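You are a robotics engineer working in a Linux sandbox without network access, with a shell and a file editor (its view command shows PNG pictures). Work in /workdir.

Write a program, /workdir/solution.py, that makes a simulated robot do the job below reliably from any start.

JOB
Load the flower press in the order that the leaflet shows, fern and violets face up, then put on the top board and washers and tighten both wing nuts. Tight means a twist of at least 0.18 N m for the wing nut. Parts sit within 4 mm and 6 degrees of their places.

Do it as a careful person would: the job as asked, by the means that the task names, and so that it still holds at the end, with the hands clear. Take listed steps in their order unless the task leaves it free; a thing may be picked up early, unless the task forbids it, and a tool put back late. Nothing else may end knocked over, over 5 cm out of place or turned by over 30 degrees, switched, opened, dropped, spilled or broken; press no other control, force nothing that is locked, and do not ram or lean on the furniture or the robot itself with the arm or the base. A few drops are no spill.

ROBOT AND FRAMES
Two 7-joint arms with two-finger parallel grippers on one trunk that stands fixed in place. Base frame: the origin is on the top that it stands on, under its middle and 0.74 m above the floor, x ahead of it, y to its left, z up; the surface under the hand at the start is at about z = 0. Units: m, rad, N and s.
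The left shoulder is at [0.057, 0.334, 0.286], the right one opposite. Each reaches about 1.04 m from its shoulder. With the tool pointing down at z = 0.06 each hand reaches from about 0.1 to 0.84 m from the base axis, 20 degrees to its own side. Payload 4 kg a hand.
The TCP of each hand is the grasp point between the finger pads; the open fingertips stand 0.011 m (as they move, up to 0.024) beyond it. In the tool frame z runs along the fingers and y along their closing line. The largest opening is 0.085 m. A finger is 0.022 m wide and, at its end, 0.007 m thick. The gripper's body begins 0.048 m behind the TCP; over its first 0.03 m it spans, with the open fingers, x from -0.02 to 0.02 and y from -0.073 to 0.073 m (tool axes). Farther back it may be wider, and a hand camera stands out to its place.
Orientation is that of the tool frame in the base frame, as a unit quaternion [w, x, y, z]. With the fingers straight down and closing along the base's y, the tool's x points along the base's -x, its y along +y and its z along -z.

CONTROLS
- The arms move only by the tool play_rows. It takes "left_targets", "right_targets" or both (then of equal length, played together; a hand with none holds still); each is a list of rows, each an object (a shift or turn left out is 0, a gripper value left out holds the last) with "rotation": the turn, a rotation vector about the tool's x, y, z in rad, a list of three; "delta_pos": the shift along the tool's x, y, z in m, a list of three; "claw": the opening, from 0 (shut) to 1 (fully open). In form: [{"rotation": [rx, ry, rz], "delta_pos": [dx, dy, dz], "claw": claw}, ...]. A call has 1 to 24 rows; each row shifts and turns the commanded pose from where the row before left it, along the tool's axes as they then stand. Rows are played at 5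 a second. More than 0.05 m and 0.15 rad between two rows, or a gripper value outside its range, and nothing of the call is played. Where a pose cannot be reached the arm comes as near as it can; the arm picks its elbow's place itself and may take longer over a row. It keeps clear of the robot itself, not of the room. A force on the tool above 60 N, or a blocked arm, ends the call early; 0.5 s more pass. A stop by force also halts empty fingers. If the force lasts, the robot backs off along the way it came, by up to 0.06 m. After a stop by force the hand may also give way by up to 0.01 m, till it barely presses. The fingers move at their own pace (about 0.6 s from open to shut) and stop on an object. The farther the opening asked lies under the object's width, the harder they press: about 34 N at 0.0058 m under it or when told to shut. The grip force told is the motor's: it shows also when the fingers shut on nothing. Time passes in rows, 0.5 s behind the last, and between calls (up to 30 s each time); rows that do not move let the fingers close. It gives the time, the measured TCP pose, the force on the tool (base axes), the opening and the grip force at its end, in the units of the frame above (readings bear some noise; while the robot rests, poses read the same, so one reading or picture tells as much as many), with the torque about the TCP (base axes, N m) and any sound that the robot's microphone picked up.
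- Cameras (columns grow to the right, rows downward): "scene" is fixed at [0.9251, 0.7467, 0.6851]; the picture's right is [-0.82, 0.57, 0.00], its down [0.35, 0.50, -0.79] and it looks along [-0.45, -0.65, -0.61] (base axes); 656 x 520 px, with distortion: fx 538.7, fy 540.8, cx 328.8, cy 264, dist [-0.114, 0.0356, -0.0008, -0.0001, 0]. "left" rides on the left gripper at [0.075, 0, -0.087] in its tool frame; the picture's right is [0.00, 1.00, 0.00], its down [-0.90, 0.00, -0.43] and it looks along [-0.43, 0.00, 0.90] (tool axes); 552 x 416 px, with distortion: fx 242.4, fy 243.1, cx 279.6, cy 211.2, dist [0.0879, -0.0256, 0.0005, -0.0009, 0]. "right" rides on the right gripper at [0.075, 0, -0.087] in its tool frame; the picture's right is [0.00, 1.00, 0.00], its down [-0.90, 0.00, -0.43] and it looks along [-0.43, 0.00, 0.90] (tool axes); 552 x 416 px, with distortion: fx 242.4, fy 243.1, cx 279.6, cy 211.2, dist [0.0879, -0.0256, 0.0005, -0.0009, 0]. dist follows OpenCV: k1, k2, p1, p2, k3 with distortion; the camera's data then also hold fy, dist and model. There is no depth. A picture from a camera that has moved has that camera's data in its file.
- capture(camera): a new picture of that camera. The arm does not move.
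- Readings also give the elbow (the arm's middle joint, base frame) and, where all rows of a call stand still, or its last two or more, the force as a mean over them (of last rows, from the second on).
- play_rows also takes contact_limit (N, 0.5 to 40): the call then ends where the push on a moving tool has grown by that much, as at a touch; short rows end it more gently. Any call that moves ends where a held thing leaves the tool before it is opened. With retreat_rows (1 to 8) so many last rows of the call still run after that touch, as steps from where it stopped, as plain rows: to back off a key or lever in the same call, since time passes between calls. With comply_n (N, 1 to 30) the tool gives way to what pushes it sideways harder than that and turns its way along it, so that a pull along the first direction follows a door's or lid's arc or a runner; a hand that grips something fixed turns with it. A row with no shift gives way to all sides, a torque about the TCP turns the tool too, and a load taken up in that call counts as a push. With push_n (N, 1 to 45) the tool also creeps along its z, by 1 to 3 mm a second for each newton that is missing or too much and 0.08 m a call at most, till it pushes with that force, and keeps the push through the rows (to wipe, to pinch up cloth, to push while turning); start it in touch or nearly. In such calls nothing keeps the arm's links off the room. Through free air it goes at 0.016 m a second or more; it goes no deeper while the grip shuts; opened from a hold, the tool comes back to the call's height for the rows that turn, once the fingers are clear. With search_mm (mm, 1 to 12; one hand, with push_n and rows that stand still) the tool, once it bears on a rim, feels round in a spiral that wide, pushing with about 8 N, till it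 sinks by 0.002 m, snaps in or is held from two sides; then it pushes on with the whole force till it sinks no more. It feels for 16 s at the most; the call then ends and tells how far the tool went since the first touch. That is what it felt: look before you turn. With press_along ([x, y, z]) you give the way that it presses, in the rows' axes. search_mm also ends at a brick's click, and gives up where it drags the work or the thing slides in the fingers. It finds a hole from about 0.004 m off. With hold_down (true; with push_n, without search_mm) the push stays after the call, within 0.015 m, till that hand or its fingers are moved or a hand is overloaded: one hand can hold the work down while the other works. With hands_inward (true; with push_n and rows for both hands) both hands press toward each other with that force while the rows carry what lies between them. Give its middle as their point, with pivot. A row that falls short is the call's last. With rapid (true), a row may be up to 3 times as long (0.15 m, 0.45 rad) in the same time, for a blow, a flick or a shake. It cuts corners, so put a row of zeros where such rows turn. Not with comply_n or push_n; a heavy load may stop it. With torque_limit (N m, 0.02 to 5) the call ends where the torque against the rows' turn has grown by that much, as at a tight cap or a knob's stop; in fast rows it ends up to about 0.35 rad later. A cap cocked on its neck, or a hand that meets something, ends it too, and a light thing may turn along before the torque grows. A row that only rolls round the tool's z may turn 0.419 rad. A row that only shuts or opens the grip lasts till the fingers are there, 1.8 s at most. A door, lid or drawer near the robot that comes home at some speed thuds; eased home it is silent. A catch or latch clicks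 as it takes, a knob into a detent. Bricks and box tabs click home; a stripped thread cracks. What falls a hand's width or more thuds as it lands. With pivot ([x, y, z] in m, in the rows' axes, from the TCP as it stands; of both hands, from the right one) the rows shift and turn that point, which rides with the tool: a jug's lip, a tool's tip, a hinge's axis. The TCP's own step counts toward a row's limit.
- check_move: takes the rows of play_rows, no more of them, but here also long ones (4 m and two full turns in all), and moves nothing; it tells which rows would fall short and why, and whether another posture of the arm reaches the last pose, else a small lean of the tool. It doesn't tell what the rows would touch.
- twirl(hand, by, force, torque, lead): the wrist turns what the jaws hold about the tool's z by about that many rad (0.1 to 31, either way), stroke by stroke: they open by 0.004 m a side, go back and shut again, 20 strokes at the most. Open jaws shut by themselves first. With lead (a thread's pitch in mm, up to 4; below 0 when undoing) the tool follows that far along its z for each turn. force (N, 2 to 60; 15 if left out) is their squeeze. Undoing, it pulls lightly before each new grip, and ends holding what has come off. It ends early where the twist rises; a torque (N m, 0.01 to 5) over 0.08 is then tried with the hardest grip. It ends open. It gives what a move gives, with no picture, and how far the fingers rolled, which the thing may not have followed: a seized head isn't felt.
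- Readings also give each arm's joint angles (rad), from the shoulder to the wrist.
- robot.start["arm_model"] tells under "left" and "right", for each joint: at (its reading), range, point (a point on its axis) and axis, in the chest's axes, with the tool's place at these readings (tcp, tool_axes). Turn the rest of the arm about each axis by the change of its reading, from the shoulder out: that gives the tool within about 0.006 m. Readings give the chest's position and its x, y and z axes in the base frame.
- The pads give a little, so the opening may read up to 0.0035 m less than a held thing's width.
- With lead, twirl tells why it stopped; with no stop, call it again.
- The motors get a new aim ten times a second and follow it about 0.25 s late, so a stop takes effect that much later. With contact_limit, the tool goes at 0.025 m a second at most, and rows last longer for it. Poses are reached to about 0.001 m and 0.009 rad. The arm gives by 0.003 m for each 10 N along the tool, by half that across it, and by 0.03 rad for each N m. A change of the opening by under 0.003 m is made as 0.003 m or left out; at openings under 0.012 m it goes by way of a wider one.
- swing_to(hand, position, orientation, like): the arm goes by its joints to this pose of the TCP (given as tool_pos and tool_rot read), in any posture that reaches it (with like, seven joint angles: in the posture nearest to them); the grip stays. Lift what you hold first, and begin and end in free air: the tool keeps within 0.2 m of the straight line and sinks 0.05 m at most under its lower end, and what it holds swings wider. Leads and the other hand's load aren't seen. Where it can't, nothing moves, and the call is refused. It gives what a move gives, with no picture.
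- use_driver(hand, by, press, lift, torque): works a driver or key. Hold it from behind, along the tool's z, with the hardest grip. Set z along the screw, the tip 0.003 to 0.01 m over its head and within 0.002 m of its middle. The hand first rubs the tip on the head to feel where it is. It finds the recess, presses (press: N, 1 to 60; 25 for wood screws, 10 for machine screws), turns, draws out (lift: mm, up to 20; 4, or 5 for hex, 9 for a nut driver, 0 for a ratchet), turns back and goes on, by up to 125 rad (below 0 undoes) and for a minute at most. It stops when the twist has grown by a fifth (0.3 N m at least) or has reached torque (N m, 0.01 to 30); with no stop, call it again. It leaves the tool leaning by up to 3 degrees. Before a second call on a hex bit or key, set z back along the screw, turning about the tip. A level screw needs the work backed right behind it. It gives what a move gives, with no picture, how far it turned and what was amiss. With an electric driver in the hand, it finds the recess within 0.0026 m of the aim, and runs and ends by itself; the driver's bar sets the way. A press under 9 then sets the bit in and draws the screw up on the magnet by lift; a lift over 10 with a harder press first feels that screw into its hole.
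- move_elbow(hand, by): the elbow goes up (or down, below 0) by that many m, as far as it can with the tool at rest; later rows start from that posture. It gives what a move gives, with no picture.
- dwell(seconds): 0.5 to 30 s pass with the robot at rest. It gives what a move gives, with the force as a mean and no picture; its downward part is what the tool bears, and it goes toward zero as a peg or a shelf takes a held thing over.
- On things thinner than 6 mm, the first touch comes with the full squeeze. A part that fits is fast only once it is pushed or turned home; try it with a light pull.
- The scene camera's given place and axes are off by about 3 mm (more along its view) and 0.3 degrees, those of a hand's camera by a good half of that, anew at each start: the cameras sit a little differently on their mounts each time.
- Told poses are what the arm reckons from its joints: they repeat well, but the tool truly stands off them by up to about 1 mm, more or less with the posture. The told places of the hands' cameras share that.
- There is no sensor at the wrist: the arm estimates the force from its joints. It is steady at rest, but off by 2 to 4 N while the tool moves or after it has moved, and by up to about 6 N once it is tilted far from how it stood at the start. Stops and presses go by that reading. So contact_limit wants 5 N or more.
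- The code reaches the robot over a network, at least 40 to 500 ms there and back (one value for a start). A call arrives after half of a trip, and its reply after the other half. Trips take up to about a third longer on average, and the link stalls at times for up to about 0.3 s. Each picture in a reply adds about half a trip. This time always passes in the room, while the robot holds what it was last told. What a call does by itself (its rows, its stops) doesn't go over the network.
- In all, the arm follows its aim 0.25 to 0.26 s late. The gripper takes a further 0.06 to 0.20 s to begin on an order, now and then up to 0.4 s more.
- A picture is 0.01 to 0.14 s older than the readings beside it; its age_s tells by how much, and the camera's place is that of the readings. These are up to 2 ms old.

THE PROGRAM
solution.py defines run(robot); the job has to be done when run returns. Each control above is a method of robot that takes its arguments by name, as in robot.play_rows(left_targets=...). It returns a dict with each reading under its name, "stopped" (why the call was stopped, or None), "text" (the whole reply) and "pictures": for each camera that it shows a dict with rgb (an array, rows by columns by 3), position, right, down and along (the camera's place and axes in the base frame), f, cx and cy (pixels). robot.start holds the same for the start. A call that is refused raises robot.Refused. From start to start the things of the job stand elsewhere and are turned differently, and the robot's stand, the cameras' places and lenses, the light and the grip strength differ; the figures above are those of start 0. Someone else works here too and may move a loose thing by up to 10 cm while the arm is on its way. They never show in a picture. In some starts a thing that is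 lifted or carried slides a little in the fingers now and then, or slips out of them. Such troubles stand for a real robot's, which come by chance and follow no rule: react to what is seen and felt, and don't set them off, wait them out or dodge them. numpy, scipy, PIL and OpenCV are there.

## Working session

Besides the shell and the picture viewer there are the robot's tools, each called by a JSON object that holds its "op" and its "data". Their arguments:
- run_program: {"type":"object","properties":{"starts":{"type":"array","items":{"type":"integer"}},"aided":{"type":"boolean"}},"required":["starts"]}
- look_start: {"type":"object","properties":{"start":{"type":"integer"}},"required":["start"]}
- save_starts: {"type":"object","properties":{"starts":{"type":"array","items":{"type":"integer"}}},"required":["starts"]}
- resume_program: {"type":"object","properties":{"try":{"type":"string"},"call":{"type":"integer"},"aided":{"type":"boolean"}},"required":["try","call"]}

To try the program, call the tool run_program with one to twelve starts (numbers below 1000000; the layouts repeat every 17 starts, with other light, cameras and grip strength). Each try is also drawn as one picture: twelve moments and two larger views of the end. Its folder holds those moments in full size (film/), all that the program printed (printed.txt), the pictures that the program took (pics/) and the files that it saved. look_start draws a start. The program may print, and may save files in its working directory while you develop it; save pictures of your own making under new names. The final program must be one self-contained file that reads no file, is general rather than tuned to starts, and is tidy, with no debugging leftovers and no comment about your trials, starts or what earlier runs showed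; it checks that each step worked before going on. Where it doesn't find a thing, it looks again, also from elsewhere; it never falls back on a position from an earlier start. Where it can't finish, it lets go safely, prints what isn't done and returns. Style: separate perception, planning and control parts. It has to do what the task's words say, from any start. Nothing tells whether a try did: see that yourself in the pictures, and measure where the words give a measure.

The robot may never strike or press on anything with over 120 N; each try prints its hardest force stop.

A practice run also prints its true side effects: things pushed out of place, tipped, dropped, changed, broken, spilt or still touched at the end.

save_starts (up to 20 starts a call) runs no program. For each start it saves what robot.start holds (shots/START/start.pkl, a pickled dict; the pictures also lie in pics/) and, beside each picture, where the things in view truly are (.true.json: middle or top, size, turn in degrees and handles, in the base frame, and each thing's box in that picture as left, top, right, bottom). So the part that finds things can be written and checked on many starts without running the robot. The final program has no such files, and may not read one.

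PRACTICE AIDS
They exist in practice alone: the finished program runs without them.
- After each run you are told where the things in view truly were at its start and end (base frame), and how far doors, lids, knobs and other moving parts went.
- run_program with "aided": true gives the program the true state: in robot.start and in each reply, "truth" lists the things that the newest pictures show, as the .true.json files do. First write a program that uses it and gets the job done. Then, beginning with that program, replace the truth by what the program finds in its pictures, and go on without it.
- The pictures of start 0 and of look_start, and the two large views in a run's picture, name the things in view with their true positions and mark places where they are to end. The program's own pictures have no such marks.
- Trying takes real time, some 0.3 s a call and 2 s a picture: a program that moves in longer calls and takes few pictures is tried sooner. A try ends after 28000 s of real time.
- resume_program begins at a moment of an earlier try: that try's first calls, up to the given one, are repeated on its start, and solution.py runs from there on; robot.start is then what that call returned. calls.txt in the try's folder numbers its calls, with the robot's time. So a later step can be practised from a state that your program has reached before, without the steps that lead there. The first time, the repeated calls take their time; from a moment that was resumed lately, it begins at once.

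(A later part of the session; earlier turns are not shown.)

```bash
cd /workdir && ls && wc -l src/*.py && cat dev/build.sh && cat src/00_common.py
```

```text
__pycache__
dev
pics
runs
shots
solution.py
src
start0
   162 src/00_common.py
   429 src/10_perception.py
   176 src/11_brass.py
   277 src/20_planning.py
   240 src/21_grasps.py
   296 src/30_control.py
   204 src/40_scout.py
   289 src/41_skills.py
   117 src/42_job.py
  2190 total
#!/bin/bash
# usage: dev/build.sh extra files... (appended after the src parts)
cd /workdir; cat src/*.py "$@" > solution.py; python3 -m py_compile solution.py && wc -l solution.py
"""Load a flower press as its leaflet shows and tighten both wing nuts.

The file has four parts: perception (pictures to poses), planning (reach, clearance, routes and
grasps), control (arm motions) and the job, which strings them together and checks every step.

Lengths are in metres and angles in radians. A tool pose is the vector (x, y, z, yaw, pitch, roll):
with all angles zero the fingers point straight down and the hand's camera is on the robot's side of
them; a positive pitch lifts that camera.
"""
import copy
import itertools
from contextlib import suppress
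from dataclasses import dataclass, field
from functools import cache, cached_property

import cv2
import numpy as np
from scipy import ndimage
from scipy.optimize import least_squares, linear_sum_assignment, minimize
from scipy.spatial.transform import Rotation

# ======================================================================================
# Dimensions and small helpers
# ======================================================================================

BASE_SIZE = (0.196, 0.076, 0.020)
STUD_OFFSET = 0.072                 # from the middle of the press to each stud
STUD_RADIUS, STUD_TOP = 0.003, 0.064
RACK_SIZE = (0.260, 0.316, 0.006)   # the plate; its rails run along the second axis
RAIL_TOP, RAIL_WIDTH, RAIL_SPACING = 0.014, 0.010, 0.090
RAILS_MIDDLE = 0.026                # from the middle of the plate
PEG_COLLAR = 0.0142                 # the height at which a washer lies on its peg
LEAFLET_WIDTH, LEAFLET_LENGTH, LEAFLET_LEAN = 0.42, 0.305, np.radians(30)
LAYER_SIZE = {"vent card": (0.172, 0.050, 0.003),
              "fern blotter": (0.172, 0.050, 0.002),
              "violet blotter": (0.172, 0.050, 0.002),
              "cover blotter": (0.172, 0.050, 0.002),
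              "top board": (0.196, 0.054, 0.012)}
LAYER_COUNT = {"vent card": 3, "cover blotter": 2, "fern blotter": 1, "violet blotter": 1, "top board": 1}
SETTLING = 0.0001                   # a stacked layer adds this much less than its thickness
FULL_STACK = sum((LAYER_SIZE[kind][2] - SETTLING) * count for kind, count in LAYER_COUNT.items())
WASHER_RADIUS, WASHER_BORE, WASHER_THICKNESS = 0.009, 0.0033, 0.0016
HUB_RADIUS, HUB_HEIGHT, NUT_BORE = 0.007, 0.010, 0.003
NUT_SPAN, NUT_HEIGHT, WING_THICKNESS = 0.036, 0.019, 0.003
WING_OUTLINE = np.array([(5.7, 1.8), (12.2, 4.3), (18.0, 12.0), (17.8, 17.0), (14.3, 19.0),
                         (9.3, 16.2), (5.7, 9.7)]) / 1000     # (out from the axis, up from the foot)
WING_TIP_HEIGHT = 0.0145            # middle of the flat on a wing's tip
FREE_RUN = 0.007                    # a nut slides this far onto its stud before the thread takes
THREAD_PITCH = 0.001

SIDES = {"left": 1, "right": -1}
MAX_GAP = 0.085
PAD_HALF_WIDTH = 0.011
CAMERA_OFFSET = np.array([0.0751, 0.0, -0.0875])
CAMERA_AXIS = np.array([-0.4302, 0.0, 0.9027])
UP = np.array([0.0, 0.0, 1.0])


class Trouble(Exception):
    """A step did not work out; the caller may look again and retry it."""


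def wrap(angle, period=2 * np.pi):
    return (angle + period / 2) % period - period / 2


def unit(vector):
    return vector / np.maximum(np.linalg.norm(vector, axis=-1, keepdims=True), 1e-12)


def heading(angle):
    return np.array([np.cos(angle), np.sin(angle), 0.0])


def turn(rotation_vector):
    return cv2.Rodrigues(np.asarray(rotation_vector, float))[0]


def turn_z(angle):
    c, s = np.cos(angle), np.sin(angle)
    return np.array([[c, -s, 0.0], [s, c, 0.0], [0.0, 0.0, 1.0]])


def tool_axes(pose):
    """The tool's x, y and z as columns, for one pose or for an array of poses."""
    return Rotation.from_euler("ZYX", np.asarray(pose, float)[..., 3:] + [0, np.pi, 0]).as_matrix()


def tool_pose(position, axes, near_yaw=0.0):
    """The inverse of tool_axes, with the yaw on the branch nearest to near_yaw."""
    yaw, pitch, roll = Rotation.from_matrix(axes @ np.diag([-1.0, 1.0, -1.0])).as_euler("ZYX")
    return np.array([*position, near_yaw + wrap(yaw - near_yaw), pitch, -roll])


def shifted(pose, shift):
    return np.concatenate([pose[:3] + shift, pose[3:]])


def raised(pose, height):
    return shifted(pose, height * UP)


def backed(pose, distance):
    """This pose, drawn back along the fingers."""
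    return shifted(pose, -distance * tool_axes(pose)[:, 2])


def fingertip_depth(gap):
    """How far the fingertips stand beyond the TCP at this opening."""
    return np.interp(gap, [0.0, 0.017, 0.036, 0.050, 0.064, 0.075, 0.085],
                     [0.0240, 0.0242, 0.0229, 0.0210, 0.0178, 0.0145, 0.0108])


@dataclass(eq=False)
class Body:
    """The pose of a thing: a point of it and its axes (as columns)."""
    position: np.ndarray
    axes: np.ndarray
    kind: str = ""
    score: float = 0.0

    @classmethod
    def level(cls, x, y, z, yaw, kind="", score=0.0):
        return cls(np.array([x, y, z], float), turn_z(yaw), kind, score)

    @property
    def yaw(self):
        return np.arctan2(self.axes[1, 0], self.axes[0, 0])

    @property
    def tilt(self):
        return np.arccos(np.clip(self.axes[2, 2], -1, 1))

    def to_world(self, points):
        return self.position + np.asarray(points, float) @ self.axes.T

    def to_local(self, points):
        return (np.asarray(points, float) - self.position) @ self.axes

    def moved(self, shift, rotation_vector):
        """This pose after a shift and a turn, both given in its own axes."""
        return Body(self.to_world(shift), self.axes @ turn(rotation_vector), self.kind, self.score)

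    def seen_from(self, frame):
        return Body(frame.to_local(self.position), frame.axes.T @ self.axes, self.kind, self.score)

    def carried_by(self, frame):
        return Body(frame.to_world(self.position), frame.axes @ self.axes, self.kind, self.score)


TOOL_IN_CAMERA = Body(np.zeros(3), np.eye(3)).seen_from(
    Body(CAMERA_OFFSET, np.column_stack([[0, 1, 0], np.cross(CAMERA_AXIS, [0, 1, 0]), CAMERA_AXIS])))


def tool_frame(pose):
    return Body(np.array(pose[:3]), tool_axes(pose))


def pose_for(held, target):
    """The tool pose that brings a held thing, given in tool axes, to target."""
    axes = target.axes @ held.axes.T
    return tool_pose(target.position - axes @ held.position, axes)
```

```bash
cd /workdir && cat src/41_skills.py
```

```text
# ======================================================================================
# The job: taking things and putting them on the press
# ======================================================================================

HOVER = 0.005                           # between the studs' tips and what is about to go over them
PROBES = [(0, 0), (1.3, 0), (-1.3, 0), (0, 1.1), (0, -1.1), (2.5, 0), (-2.5, 0)]    # millimetres, in tool axes


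class NotThere(Trouble):
    """A closer look does not show the thing that was expected."""


class BadGrip(Trouble):
    """A held thing does not sit in the fingers as it should."""


def aligned(a, b, angle):
    return np.abs([wrap(a[3] - b[3]), a[4] - b[4], a[5] - b[5]]).max() < angle


class Hands:
    """The skills: each one looks before it acts and raises Trouble when it does not work out."""

    def __init__(self, arms, layout, scout):
        self.arms, self.layout, self.scout = arms, layout, scout

    def lift(self, arm, thing, grasp):
        arm.close_on(grasp)
        arm.hold(thing, grasp.pinch)
        arm.go(raised(arm.command, 0.02), raised(arm.command, max(0.03, 0.09 - arm.command[2])))

    def take_layer(self, layer):
        """Takes the layer that is thought to lie there. Returns the arm."""
        layout = self.layout
        for _ in range(4):
            options = [Option(arm, [raised(grasp.pose, 0.085)], [grasp.pose], grasp.cost, grasp.opening)
                       for grasp in layer_grasps(layer, layout) for arm in self.arms]
            arm = begin(ranked(options)).arm
            seen = self.measure_layer(arm, layer)
            layout.layers[:] = [other for other in layout.layers if other is not layer] + [seen] * bool(seen)
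            if seen is None:
                raise NotThere(f"the {layer.kind} is not where it was")
            layer, grasps = seen, sorted(layer_grasps(seen, layout), key=lambda grasp: grasp.cost)
            for grasp in grasps:
                if (aligned(grasp.pose, arm.command, 0.15) and np.linalg.norm((grasp.pose - arm.command)[:2]) < 0.025
                        and arm.planner(grasp.opening).allows(grasp.pose, at_work=True)):
                    layout.layers.remove(layer)
                    self.lift(arm, layer, grasp)
                    return arm
        raise Trouble(f"the {layer.kind} cannot be taken as it lies")

    def measure_layer(self, arm, guess):
        views = [arm.look()]
        layer = recognise_box(views, self.layout.leaflet, guess, LYING + [0, 0, 0.004, 0, 0, 0])
        if layer and layer.score > 0.8:
            return layer
        here = arm.command.copy()
        with suppress(NoWay):
            begin(ranked([Option(arm, [shifted(here, side * heading(here[3] + np.pi / 2) + 0.02 * UP)]) for side in (0.07, -0.07)]))
            views.append(arm.look())
            arm.travel(here)
        return recognise_box(views, self.layout.leaflet, layer or guess, ANYHOW)

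    def first_looks(self, spot):
        looks = [np.array([*(middle_of(spot) + 0.015 * UP), yaw, pitch, 0])
                 for yaw in ALL_YAWS for pitch in (0, 0.35, -0.35, 0.7)]
        return [Option(arm, pair, cost=40 * abs(look[4]) + 2 * rank, gap=0.065)
                for look in looks for arm in self.arms for rank, pair in enumerate(look_pairs(look))]

    def take_brass(self, spot, kind):
        """Takes the washer or nut that is thought to lie there. Returns the arm."""
        option = begin(ranked(self.first_looks(spot)))
        part = spot
        for _ in range(7):
            arm, part = option.arm, self.measure_brass(option.arm, part, option.free[1])
            if part.kind != kind:
                raise NotThere(f"this is no {kind}")
            options, at_hand = [], []
            for grasp in washer_grasps(part, self.layout) if kind == "washer" else nut_grasps(part, self.layout):
                work = [grasp.pose, raised(grasp.pose, 0.03) if grasp.sweep is None else shifted(grasp.pose, grasp.sweep)]
                pairs = look_pairs(grasp.pose)
                options += [Option(hand, pair, work, grasp.cost + 2 * rank, 0.065)
                            for hand in self.arms for rank, pair in enumerate(pairs)]
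                if aligned(grasp.pose, arm.command, 0.2) and np.linalg.norm((pairs[0][1] - arm.command)[:3]) < 0.03:
                    at_hand.append(Option(arm, [], work, grasp.cost - 15, grasp.opening, grasp))
            best = next(ranked(options + at_hand), None)
            if best in at_hand and best.detail.sweep is None:
                self.scout.brass.remove(part)
                if kind == "washer" and part.position[2] > RACK_SIZE[2] + 0.004:
                    self.layout.pegs.append(part.position + 0.004 * UP)
                self.lift(arm, part, best.detail)
                return arm
            if best in at_hand:
                arm.sweep(best.detail)
                part.position = part.position + 0.7 * best.detail.sweep
                options = self.first_looks(part)
            option = begin(ranked(options))
        raise Trouble(f"the {kind} cannot be taken as it lies")

    def measure_brass(self, arm, guess, second_pose):
        """Looks at a brass part from here and from a second pose, and notes what it is and how it lies."""
        known = self.scout.brass
        known.remove(guess)
        expected = middle_of(guess)
        views = [arm.look()]
        spots = [spot for spot in find_brass(views[0], self.layout.leaflet, expected[2])
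                 if spot.score > 0.2 and apart(spot, guess) < 0.13 and all(apart(spot, other) > 0.012 for other in known)]
        if spots:
            found = middle_of(min(spots, key=lambda spot: apart(spot, guess)))
            follow = shifted(second_pose, found - expected)
            if np.linalg.norm(found - expected) > 0.012 and arm.planner().allows(follow):
                second_pose = follow
            arm.go(second_pose)
            views.append(arm.look())
            part = self.layout.settled(fit_brass(views, found), views[1].eye)
            if part.score > 0.6:
                known.append(part)
                return part
        raise NotThere("no brass part lies where one was expected")

    def hand_over(self, giver):
        """Passes a nut that is held by its foot to the other hand, which takes it by its wing tips. Returns that arm."""
        taker, hold, options = giver.other, tip_hold(giver.held), []
        for cost, pose in meeting_poses(giver.side):
            behind = backed(pose, 0.07)
            looks = [[shifted(behind, side * tool_axes(pose)[:, 1]), behind] for side in (0.06, -0.06)]
            taking = next(ranked([Option(taker, pair, [pose], gap=0.065) for pair in looks]), None)
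            if taking:
                offered = pose_for(giver.held, hold.carried_by(tool_frame(pose)))
                options.append(Option(giver, [offered, backed(offered, 0.07)], cost=cost, detail=taking))
        taking = begin(ranked(options)).detail
        begin(iter([taking]), together=True)
        views = [taker.look()]
        taker.go(taking.free[1])
        guess = giver.held.carried_by(giver.frame)
        patches = [Patch(view, middle_of(guess)) for view in views + [taker.look()]]
        nut = refine_brass(patches, guess, np.array([0.004, 0.004, 0.004, 0, 0, 0.3]))
        if nut.score < 0.5:
            raise BadGrip("the wing nut does not sit in the fingers as it should")
        taker.take_over(pose_for(hold, nut), NUT_SPAN)
        taker.hold(nut, WING_TIP_HEIGHT)
        giver.let_go(0.008)
        giver.go(backed(giver.command, 0.07))
        return taker

    def watch_held(self, arm):
        """Looks at what the hand holds and follows a slide. Returns the view, and how far the thing had slid."""
        view, before = arm.look(), arm.held
        guess = before.carried_by(view.tool)
        if before.kind in LAYER_SIZE:
            thing = fit_box([view], guess, HELD)
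            found = thing.score > 0.45
        else:
            washers = [corners_of(self.layout.seat("washer", self.layout.stack_top, end)) for end in (0, 1)]
            thing = follow_brass(view.behind(*washers * (before.kind == "wing nut")), guess)
            found = thing.score > 0.5
        if not found:
            raise BadGrip(f"the {before.kind} does not sit in the fingers as it should")
        arm.held = thing.seen_from(view.tool)
        return view.behind(corners_of(thing)), np.linalg.norm(corners_of(thing) - corners_of(guess), axis=1).max()

    def pose_over(self, arm, underside, end, turned):
        return pose_for(arm.held, self.layout.seat(arm.held.kind, underside, end, turned))

    def carry_to_press(self, arm, final_height, end):
        """Measures the press and brings what the hand holds above it. Returns the turn that it will go on with."""
        for _ in range(3):
            press, options = self.layout.press, []
            for turned in np.pi / 2 * np.arange(4):
                hover, down = (self.pose_over(arm, height, end, turned) for height in (STUD_TOP + HOVER, final_height))
                if abs(wrap(hover[3] - press.yaw, np.pi)) < np.pi / 4:
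                    outward = end is not None and heading(hover[3]) @ (hover[:3] - press.position) < 0
                    lookouts = cross_lookouts(press) if end is None else [press_lookout(press, hover[3])]
                    options += [Option(arm, [lookout, raised(hover, 0.025)], [hover, down],
                                       10 * outward + 6 * (rank > 1), detail=turned) for rank, lookout in enumerate(lookouts)]
            turned = begin(ranked(options)).detail
            if self.scout.measure_press(self.watch_held(arm)[0]):
                arm.travel(self.pose_over(arm, STUD_TOP + HOVER + 0.025, end, turned))
                return turned
            if self.layout.press is press:
                break
        raise Trouble("the press is not where it was")

    def thread_on(self, arm, final_height, end, turned):
        """Lowers what the hand holds over the studs, feeling round if it misses, and lets go."""
        for probe in PROBES:
            arm.go(self.pose_over(arm, STUD_TOP + HOVER, end, turned))
            self.watch_held(arm)
            aside = arm.frame.axes @ [*probe, 0] / 1000
            arm.settle(shifted(self.pose_over(arm, STUD_TOP + HOVER, end, turned), aside))
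            goal = shifted(self.pose_over(arm, final_height, end, turned), aside)
            if arm.lower(goal, step=0.003) > 0.005 and end is not None:
                arm.feel_round()
            went_down = arm.pose[2] - goal[2] < 0.005
            if went_down and (end is None or self.watch_held(arm)[1] < 0.004):
                arm.let_go()
                arm.go(raised(arm.command, 0.03), raised(arm.command, TRAVEL_HEIGHT - arm.command[2]))
                return
            arm.rise(0.016 if went_down else HOVER)
        raise Trouble(f"the {arm.held.kind} does not go over the studs")

    def release_height(self, arm):
        """As low over the stack as the underside of a held thing gets without the fingertips touching."""
        overhang = fingertip_depth(arm.gap) - corners_of(arm.held)[:, 2].max()
        return self.layout.stack_top + 0.001 + (0.0 if arm.held.kind == "top board" else max(overhang, 0.0))

    def place_layer(self, arm):
        turned = self.carry_to_press(arm, self.release_height(arm), None)
        self.thread_on(arm, self.release_height(arm), None, turned)

    def place_brass(self, arm, end):
        is_nut = arm.held.kind == "wing nut"
        final_height = STUD_TOP - FREE_RUN - 0.002 if is_nut else self.release_height(arm)
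        turned = self.carry_to_press(arm, final_height, end)
        self.scout.pinpoint_stud(self.watch_held(arm)[0], end, is_nut)
        self.thread_on(arm, final_height, end, turned)

    def seen_on_stud(self, views, kind, end):
        """The washer or the nut on a stud, if these views show it there; else None."""
        layout = self.layout
        if kind == "washer":
            guesses = [layout.seat(kind, layout.stack_top, end)]
        else:
            guesses = [layout.seat(kind, height, end, turned) for turned in ALL_YAWS[:12]
                       for height in (STUD_TOP - FREE_RUN - 0.001, layout.stack_top + WASHER_THICKNESS)]
        patches = [Patch(view, middle_of(guesses[0])) for view in views]
        guess = max(guesses, key=lambda guess: sum(patch.support(guess) for patch in patches))
        part = refine_brass(patches, guess, np.array([0.002, 0.002, 0.002, 0, 0, 0.2 * (kind != "washer")]))
        wings = part.to_world([[(side * out, 0, up) for out, up in (WING_OUTLINE[2:5] * 0.9)] for side in (1, -1)])
        has_wings = kind == "washer" or patches[0].evidence_at(wings).mean(axis=1).min() > -0.2
        return part if part.score > 0.45 and has_wings and apart(part, guess) < 0.006 else None

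    def put_aside(self, arm):
        """Sets what the hand holds down on a rack; a nut upright, or so that the next grasp can do that."""
        with suppress(BadGrip):
            self.watch_held(arm)
        others = [part.position for part in self.scout.brass]
        ways = (nut_set_downs(arm.held, arm.gap, self.layout, others) if arm.held.kind == "wing nut"
                else flat_set_downs(arm.held, self.layout, others))
        self.set_down(arm, begin(ranked([Option(arm, [raised(pose, 0.06)], [pose], cost) for cost, pose in ways])).work[0])

    def set_down(self, arm, pose):
        arm.go(raised(pose, 0.02))
        arm.lower(raised(pose, -0.001), step=0.002)
        thing = arm.held.carried_by(arm.frame)
        (self.layout.layers if thing.kind in LAYER_SIZE else self.scout.brass).append(thing)
        arm.let_go()
        arm.go(raised(arm.command, 0.03), raised(arm.command, 0.07))

    def hold_press(self, holder, end):
        """Holds the press by its top board, at the far end from this stud."""
        layout = self.layout
        for _ in range(3):
            stud = studs_of(layout.press)[end]
            options = [Option(holder, [press_lookout(layout.press, grasp.pose[3])], [raised(grasp.pose, 0.05), grasp.pose],
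                              grasp.cost, grasp.opening, index)
                       for index, grasp in enumerate(holding_grasps(layout, stud))]
            sweep = turning_sweep(holder.other.side, stud)
            options = [option for option in ranked(options)
                       if next(ranked([Option(holder, [], option.work[1:], gap=option.gap)], keep_off=sweep), None)]
            index = begin(iter(options)).detail
            if self.scout.measure_press(holder.look()):
                grasp = holding_grasps(layout, studs_of(layout.press)[end])[index]
                holder.travel(raised(grasp.pose, 0.05))
                holder.close_on(grasp)
                return
        raise Trouble("the press does not stay in its place")

    def measure_nut_on_stud(self, worker, end):
        above = studs_of(self.layout.press)[end] + 0.02 * UP
        options = [Option(worker, pair, cost=6 * rank, gap=0.06) for yaw in ALL_YAWS[::2]
                   for rank, pair in enumerate(look_pairs(np.array([*above, yaw, 0, 0])))]
        second_pose = begin(ranked(options, together=True), together=True).free[1]
        views = [worker.look()]
        worker.go(second_pose)
        nut = self.seen_on_stud(views + [worker.look()], "wing nut", end)
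        if nut is None:
            raise NotThere("the wing nut is not on its stud")
        return nut

    def grip_nut_on_stud(self, worker, nut):
        tool_position = nut.to_world((WING_TIP_HEIGHT + fingertip_depth(NUT_SPAN) - 0.007) * UP)
        grasps = [Grasp(np.array([*tool_position, nut.yaw + side * np.pi / 2, 0, 0]), NUT_SPAN, NUT_SPAN + 0.012)
                  for side in (1, -1)]
        options = [Option(worker, [raised(grasp.pose, 0.035)], [grasp.pose], gap=grasp.opening, detail=grasp)
                   for grasp in grasps]
        worker.close_on(begin(ranked(options, together=True), together=True).detail)
```

```bash
cd /workdir && cat src/42_job.py && cat src/30_control.py
```

```text
# ======================================================================================
# The job: its steps in order
# ======================================================================================

ATTEMPTS = 3


class Job:
    def __init__(self, robot):
        self.layout = Layout(floor=LEAFLET_LENGTH * np.cos(LEAFLET_LEAN) + 0.01)
        readings = dict(robot.start)
        self.arms = [Arm(robot, name, readings, self.layout) for name in SIDES]
        self.arms[0].other, self.arms[1].other = self.arms[::-1]
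        self.scout = Scout(robot, self.arms, self.layout)
        self.hands = Hands(self.arms, self.layout, self.scout)

    def prepare(self):
        for arm in self.arms:
            arm.rise(HIGH_TRAVEL - arm.command[2])
        order = self.scout.survey()
        for arm in self.arms:
            self.scout.calibrate(arm)
        return order

    def take(self, places, take_at):
        for place in places:
            with suppress(NotThere):
                return take_at(place)
        raise Trouble("it is nowhere to be seen")

    def load_layer(self, again, kind):
        layout, scout = self.layout, self.scout
        if again and scout.note_stacked(scout.locate_press(), kind):
            return
        busy = min(self.arms, key=lambda arm: arm.parked)
        known = sorted((layer for layer in layout.layers if layer.kind == kind),
                       key=lambda layer: np.linalg.norm(layer.position - shoulder(busy.side)))
        arm = self.take(itertools.chain(known, scout.search_layer(kind, busy.command[:3])), self.hands.take_layer)
        self.hands.place_layer(arm)
        if not scout.note_stacked(arm.look(), kind):
            raise Trouble(f"the {kind} does not lie flat on the stack")

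    def put_on_stud(self, again, kind, filled):
        hands = self.hands
        if again:
            view = self.scout.locate_press()
            landed = {end for end in {0, 1} - filled if hands.seen_on_stud([view], kind, end)}
            if landed:
                return filled.update(landed)
        near = min(self.arms, key=lambda arm: arm.parked).command[:3]
        for _ in range(4):
            arm = self.take(self.scout.search_brass(kind, near), lambda spot: hands.take_brass(spot, kind))
            if kind == "wing nut" and by_its_foot(arm.held):
                arm = hands.hand_over(arm)
            if kind == "washer" or abs(upright_pitch(arm.held)) < 0.4:
                break
            hands.put_aside(arm)
            near = self.scout.brass[-1].position
        else:
            raise Trouble("the wing nut does not stand up")
        studs = studs_of(self.layout.press)
        end = min({0, 1} - filled, key=lambda end: np.linalg.norm(studs[end] - shoulder(arm.side)))
        hands.place_brass(arm, end)
        if not hands.seen_on_stud([arm.look()], kind, end):
            raise Trouble(f"the {kind} is not on its stud")
        filled.add(end)

    def tighten(self, again, end):
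        studs = studs_of(self.layout.press)
        worker = max(self.arms, key=lambda arm: (studs[end] - studs[1 - end]) @ unit(shoulder(arm.side) - studs[end]))
        self.hands.hold_press(worker.other, end)
        self.hands.grip_nut_on_stud(worker, self.hands.measure_nut_on_stud(worker, end))
        self.hands.turn_tight(worker)
        worker.rise(0.06)
        worker.park()
        worker.other.let_go(0.02)
        worker.other.rise(0.08)

    def recover(self):
        """Empties the hands and lifts them clear."""
        for arm in sorted(self.arms, key=lambda arm: -arm.command[2]):
            if not arm.held and arm.reading("finger_force") > 5:
                arm.let_go()
            if arm.command[2] < 0.1:
                arm.rise(TRAVEL_HEIGHT - arm.command[2])
        for arm in self.arms:
            if arm.held:
                self.hands.put_aside(arm)

    def persist(self, step, *arguments):
        """Does a step, and after a trouble does it again from empty hands."""
        for attempt in range(ATTEMPTS):
            try:
                self.recover()
                return step(attempt > 0, *arguments)
            except Trouble as trouble:
                print(f"Trouble: {trouble}.")
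        raise Trouble("it did not work")

    def do(self):
        for kind in self.prepare():
            self.persist(self.load_layer, kind)
        self.scout.survey_racks()
        for kind in ("washer", "wing nut"):
            filled = set()
            while len(filled) < 2:
                self.persist(self.put_on_stud, kind, filled)
        for end in (0, 1):
            self.persist(self.tighten, end)
        for arm in self.arms:
            arm.park()


def run(robot):
    Job(robot).do()


# ======================================================================================
# Control: the arms
# ======================================================================================

MAX_ROWS = 24
TOUCH_FORCE = 7.0
PARK_BEARING, PARK_DISTANCE = 0.8, 0.38


class NoWay(Trouble):
    """The arm cannot get to a pose; it has not moved."""


def rows_along(poses):
    """Rows for play_rows that lead through these poses."""
    axes = tool_axes(poses)
    return [{"delta_pos": (axes[i].T @ (poses[i + 1, :3] - poses[i, :3])).tolist(),
             "rotation": Rotation.from_matrix(axes[i].T @ axes[i + 1]).as_rotvec().tolist()}
            for i in range(len(poses) - 1)]


class Arm:
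    """One arm with its camera. Rows are relative to the commanded pose, so that pose is tracked here."""

    def __init__(self, robot, name, readings, layout):
        self.robot, self.name, self.readings, self.layout = robot, name, readings, layout
        self.side = SIDES[name]
        self.offset = np.zeros(3)       # from the tool's readings to where its camera's told place puts it
        self.command = np.zeros(6)
        self.command = self.pose
        self.mount = np.zeros(6)        # how the camera sits off its told place
        self.held = None                # what the fingers hold, in tool axes
        self.parked = False
        self.other = None

    def reading(self, name):
        return self.readings[f"{self.name}_{name}"]

    @property
    def pose(self):
        w, x, y, z = self.reading("tool_rot")
        axes = Rotation.from_quat([x, y, z, w]).as_matrix()
        return tool_pose(self.reading("tool_pos") + self.offset, axes, self.command[3])

    @property
    def frame(self):
        return tool_frame(self.pose)

    @property
    def gap(self):
        return self.reading("finger_gap")

    @property
    def roll(self):
        return np.pi - self.reading("joint angles")[6]

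    def capsules(self):
        """The arm as it stands, for the other arm to keep clear of."""
        frame, root, spheres = self.frame, shoulder(self.side), hand_spheres(self.gap)[:-4]
        elbow, wrist = np.array(self.reading("elbow")), frame.to_world([0, 0, -HAND_LENGTH])
        links = [(root * [1, 1, 0], root, 0.048), (root, elbow, 0.047), (elbow, wrist, 0.047),
                 (wrist, frame.to_world([0, 0, -0.17]), 0.047)]
        return links + [(at, at, radius) for at, radius in zip(frame.to_world(spheres[:, :3]), spheres[:, 3])]

    def planner(self, gap=None, alone=False):
        """A planner for this arm; alone, it assumes that the other arm gets out of the way."""
        others = self.other.capsules()
        load = LAYER_SIZE[self.held.kind][0] / 2 if self.held and self.held.kind in LAYER_SIZE else 0.0
        return Planner(self.side, self.layout, others[:1] if alone else others, gap or self.gap, load)

    def look(self):
        view = View(self.robot.capture(camera=self.name)["pictures"][self.name])
        view.tool = TOOL_IN_CAMERA.carried_by(view.camera)
        correction = 0.5 * (view.tool.position - self.pose[:3])
        self.offset, self.command = self.offset + correction, shifted(self.command, correction)
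        view.camera = view.camera.moved(self.mount[:3], self.mount[3:])
        return view.behind(*(view.tool.to_world(part) for part in finger_parts(self.gap)))

    def call(self, control, **arguments):
        try:
            reply = getattr(self.robot, control)(**arguments)
        except self.robot.Refused as refusal:
            raise NoWay(f"the {self.name} arm refused {control}: {refusal}") from refusal
        self.readings.update(reply)
        if self.held and "left the tool" in (reply["stopped"] or ""):
            kind, self.held, self.command = self.held.kind, None, self.pose
            raise Trouble(f"the {kind} slipped out of the {self.name} hand")
        return reply

    def play(self, rows, **options):
        return self.call("play_rows", **{f"{self.name}_targets": rows}, **options)

    def move(self, waypoints, gap=None, step=ROW_SHIFT, **options):
        """Moves along straight legs. Returns why the move was stopped, or None."""
        self.parked = False
        poses = path_poses([self.command, *waypoints], step)
        if len(poses) == 1:
            poses = np.array([self.command, waypoints[-1]])
        rows = rows_along(poses)
        if gap is not None:
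            rows[0]["claw"] = gap / MAX_GAP
        for first in range(0, len(rows), MAX_ROWS):
            stopped = self.play(rows[first:first + MAX_ROWS], **options)["stopped"]
            self.command = poses[min(first + MAX_ROWS, len(rows))].copy()
            error = self.pose - self.command
            if stopped or np.linalg.norm(error[:3]) > 0.012 or np.abs(error[3:]).max() > 0.06:
                self.command = self.pose
                return stopped or "it fell short"
        self.command += error * np.repeat([0.9 if np.linalg.norm(error[:3]) > 0.0015 else 0.3, 0.3], 3)
        return None

    def near(self, pose):
        """The same pose with its yaw on the hand's present turn."""
        return np.array([*pose[:3], self.command[3] + wrap(pose[3] - self.command[3]), *pose[4:]])

    def go(self, *poses, gap=None, **options):
        """Goes straight through these nearby poses."""
        stopped = self.move([self.near(pose) for pose in poses], gap, **options)
        if stopped:
            raise Trouble(f"the {self.name} arm was stopped: {stopped}")

    def rise(self, height, gap=None):
        self.go(raised(self.command, height), gap=gap)

    def settle(self, pose):
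        """Goes to a nearby pose as exactly as the arm can."""
        for _ in range(3):
            self.go(pose)
            error = self.pose - self.near(pose)
            if np.linalg.norm(error[:2]) < 0.0005 and abs(error[3]) < 0.006:
                break

    def lower(self, pose, step=0.005):
        """Goes down to a nearby pose, but stops at a touch. Returns how far above that pose it is."""
        self.move([self.near(pose)], step=step, contact_limit=TOUCH_FORCE)
        return self.pose[2] - pose[2]

    def feel_round(self):
        """Presses down lightly and searches in a spiral till what the hand holds sinks in."""
        self.play([{}, {}], push_n=4, search_mm=5, press_along=(-UP @ self.frame.axes).tolist())
        self.command = self.pose

    def can_follow(self, waypoints):
        """Asks the robot whether the arm would get along this way."""
        coarseness = max(1.0, path_rows([self.command, *waypoints]) / 18)
        poses = path_poses([self.command, *waypoints], ROW_SHIFT * coarseness, ROW_TURN * coarseness)
        return len(poses) == 1 or "every row is in reach" in self.robot.check_move(
            **{f"{self.name}_targets": rows_along(poses)})["text"]

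    def travel(self, goal, gap=None):
        """Goes to goal by a free way."""
        self.lift_elbow()
        planner = self.planner(max(self.gap, gap or 0.0))
        for waypoints in itertools.islice(planner.routes(self.command, self.roll, goal), 6):
            if self.can_follow(waypoints):
                stopped = self.move(waypoints, gap)
                if stopped:
                    raise Trouble(f"the {self.name} arm was stopped: {stopped}")
                return
        raise NoWay(f"the {self.name} arm finds no free way")

    def lift_elbow(self):
        """Brings a sagging elbow back up, where the planner takes it to be."""
        sag = reference_posture(self.side, self.pose[None])[0][0, 2] - self.reading("elbow")[2]
        if sag > 0.06 and self.pose[2] > 0.08:
            self.call("move_elbow", hand=self.name, by=float(sag - 0.01))
            self.command = self.pose

    def park(self):
        """Takes the hand up and aside, out of the other hand's way and of the scene camera's view."""
        if self.parked:
            return
        bearing = self.side * PARK_BEARING
        place = (shoulder(self.side) + PARK_DISTANCE * heading(bearing)) * [1, 1, 0] + HIGH_TRAVEL * UP
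        for roll in (np.clip(self.roll, 2.0, 2 * np.pi - 2.0), np.pi, self.roll):
            try:
                self.travel(np.array([*place, bearing + self.side * roll, 0, 0]))
                self.parked = True
                return
            except NoWay:
                continue
        raise NoWay(f"the {self.name} arm cannot get out of the way")

    def set_gap(self, gap):
        self.play([{"claw": gap / MAX_GAP}])

    def shut(self, width):
        """Closes the fingers on something of this width, in small steps so as not to knock it away."""
        gaps = np.arange(min(self.gap - 0.003, width + 0.005), width - 0.005, -0.0031)
        self.play([{"claw": gap / MAX_GAP} for gap in gaps] + [{"claw": 0.0}])
        self.play([{}, {}])

    def close_on(self, grasp):
        """Goes down to a grasp from just above it and shuts the fingers."""
        pose = grasp.pose
        self.go(raised(pose, 0.022), gap=grasp.opening)
        self.settle(raised(pose, 0.022))
        blocked = self.lower(raised(pose, 0.003 * grasp.feel)) > 0.003
        if grasp.feel and not blocked:
            retracted = (fingertip_depth(grasp.width) - fingertip_depth(self.gap)) * np.cos(pose[4])
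            height = self.lower(raised(pose, -retracted - 0.004), step=0.0012) - 0.004
            pose = raised(pose, np.clip(height + 0.0005, -0.002, 0.003))
            self.rise(0.008)
            self.settle(raised(pose, 0.003))
            self.go(pose)
        if not blocked:
            self.shut(grasp.width)
        if blocked or abs(self.gap - grasp.width) > 0.004:
            self.set_gap(grasp.opening)
            self.rise(0.05)
            raise Trouble("the fingers met something" if blocked else "the fingers did not shut on it squarely")

    def take_over(self, pose, width):
        """Goes in along the fingers and shuts them on what the other hand holds."""
        self.go(backed(pose, 0.035), gap=width + 0.012)
        self.settle(backed(pose, 0.035))
        blocked = self.move([self.near(pose)], step=0.005, contact_limit=TOUCH_FORCE)
        if not blocked:
            self.shut(width)
        if blocked or abs(self.gap - width) > 0.003:
            self.set_gap(width + 0.012)
            self.go(backed(self.command, 0.07))
            raise Trouble("the hand did not get hold of what the other one offered")

    def sweep(self, grasp):
        """Goes down round a thing with open fingers and pushes it along the ground."""
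        self.go(raised(grasp.pose, 0.022), gap=grasp.opening)
        if self.lower(grasp.pose) < 0.003:
            self.move([self.near(shifted(grasp.pose, grasp.sweep))], step=0.005, contact_limit=TOUCH_FORCE)
            self.go(shifted(self.command, -0.004 * unit(grasp.sweep)))
        self.rise(0.06)

    def hold(self, thing, pinch):
        """Notes what the fingers have shut on; they have centred it."""
        held = thing.seen_from(self.frame)
        held.position = held.position - [0, held.to_world(pinch * UP)[1], 0]
        if thing.kind == "washer":
            held = held.moved(np.zeros(3), np.arctan2(*(held.axes.T @ [-1, 0, 0])[1::-1]) * UP)
        elif thing.kind == "wing nut" and by_its_foot(held):
            flat = np.cross(UP, held.axes.T @ [0, np.sign(held.axes[1, 2]), 0])
            held = held.moved(pinch * UP, flat).moved(-pinch * UP, np.zeros(3))
        self.held = held

    def let_go(self, spare=0.014):
        self.held = None
        self.set_gap(min(MAX_GAP, self.gap + spare))
        self.play([{}])


@dataclass(eq=False)
class Option:
    """One way to do a step. It begins at the first of the free poses and goes on to those at the work."""
    arm: Arm
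    free: list
    work: list = field(default_factory=list)
    cost: float = 0.0
    gap: float = None
    detail: object = None


def ranked(options, together=False, keep_off=()):
    """Yields the options that the arms can do, the best first."""
    @cache
    def planner(arm, gap):
        made = arm.planner(gap, alone=not together)
        made.other_arm += keep_off
        return made

    def price(option):
        arm = option.arm
        poses = option.free + option.work
        return (option.cost + planner(arm, option.gap).effort(arm.command, arm.roll, option.free or poses[:1])
                + reach_strain(arm.side, poses[-1]) + 15 * (arm.parked and not arm.other.parked))

    for option in sorted(options, key=price):
        checks = planner(option.arm, option.gap)
        if all(checks.allows(np.array(poses), poses is option.work) for poses in (option.free, option.work) if poses):
            yield option


def begin(options, together=False):
    """Takes an arm to the beginning of the first of these options that it can get to, and returns that one.

    The other arm is parked first, unless the two are to work together.
    """
    for option in itertools.islice(options, 10):
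        try:
            if not together:
                option.arm.other.park()
            option.arm.travel(option.free[0], option.gap)
            return option
        except NoWay:
            continue
    raise NoWay("no arm can get there")
```

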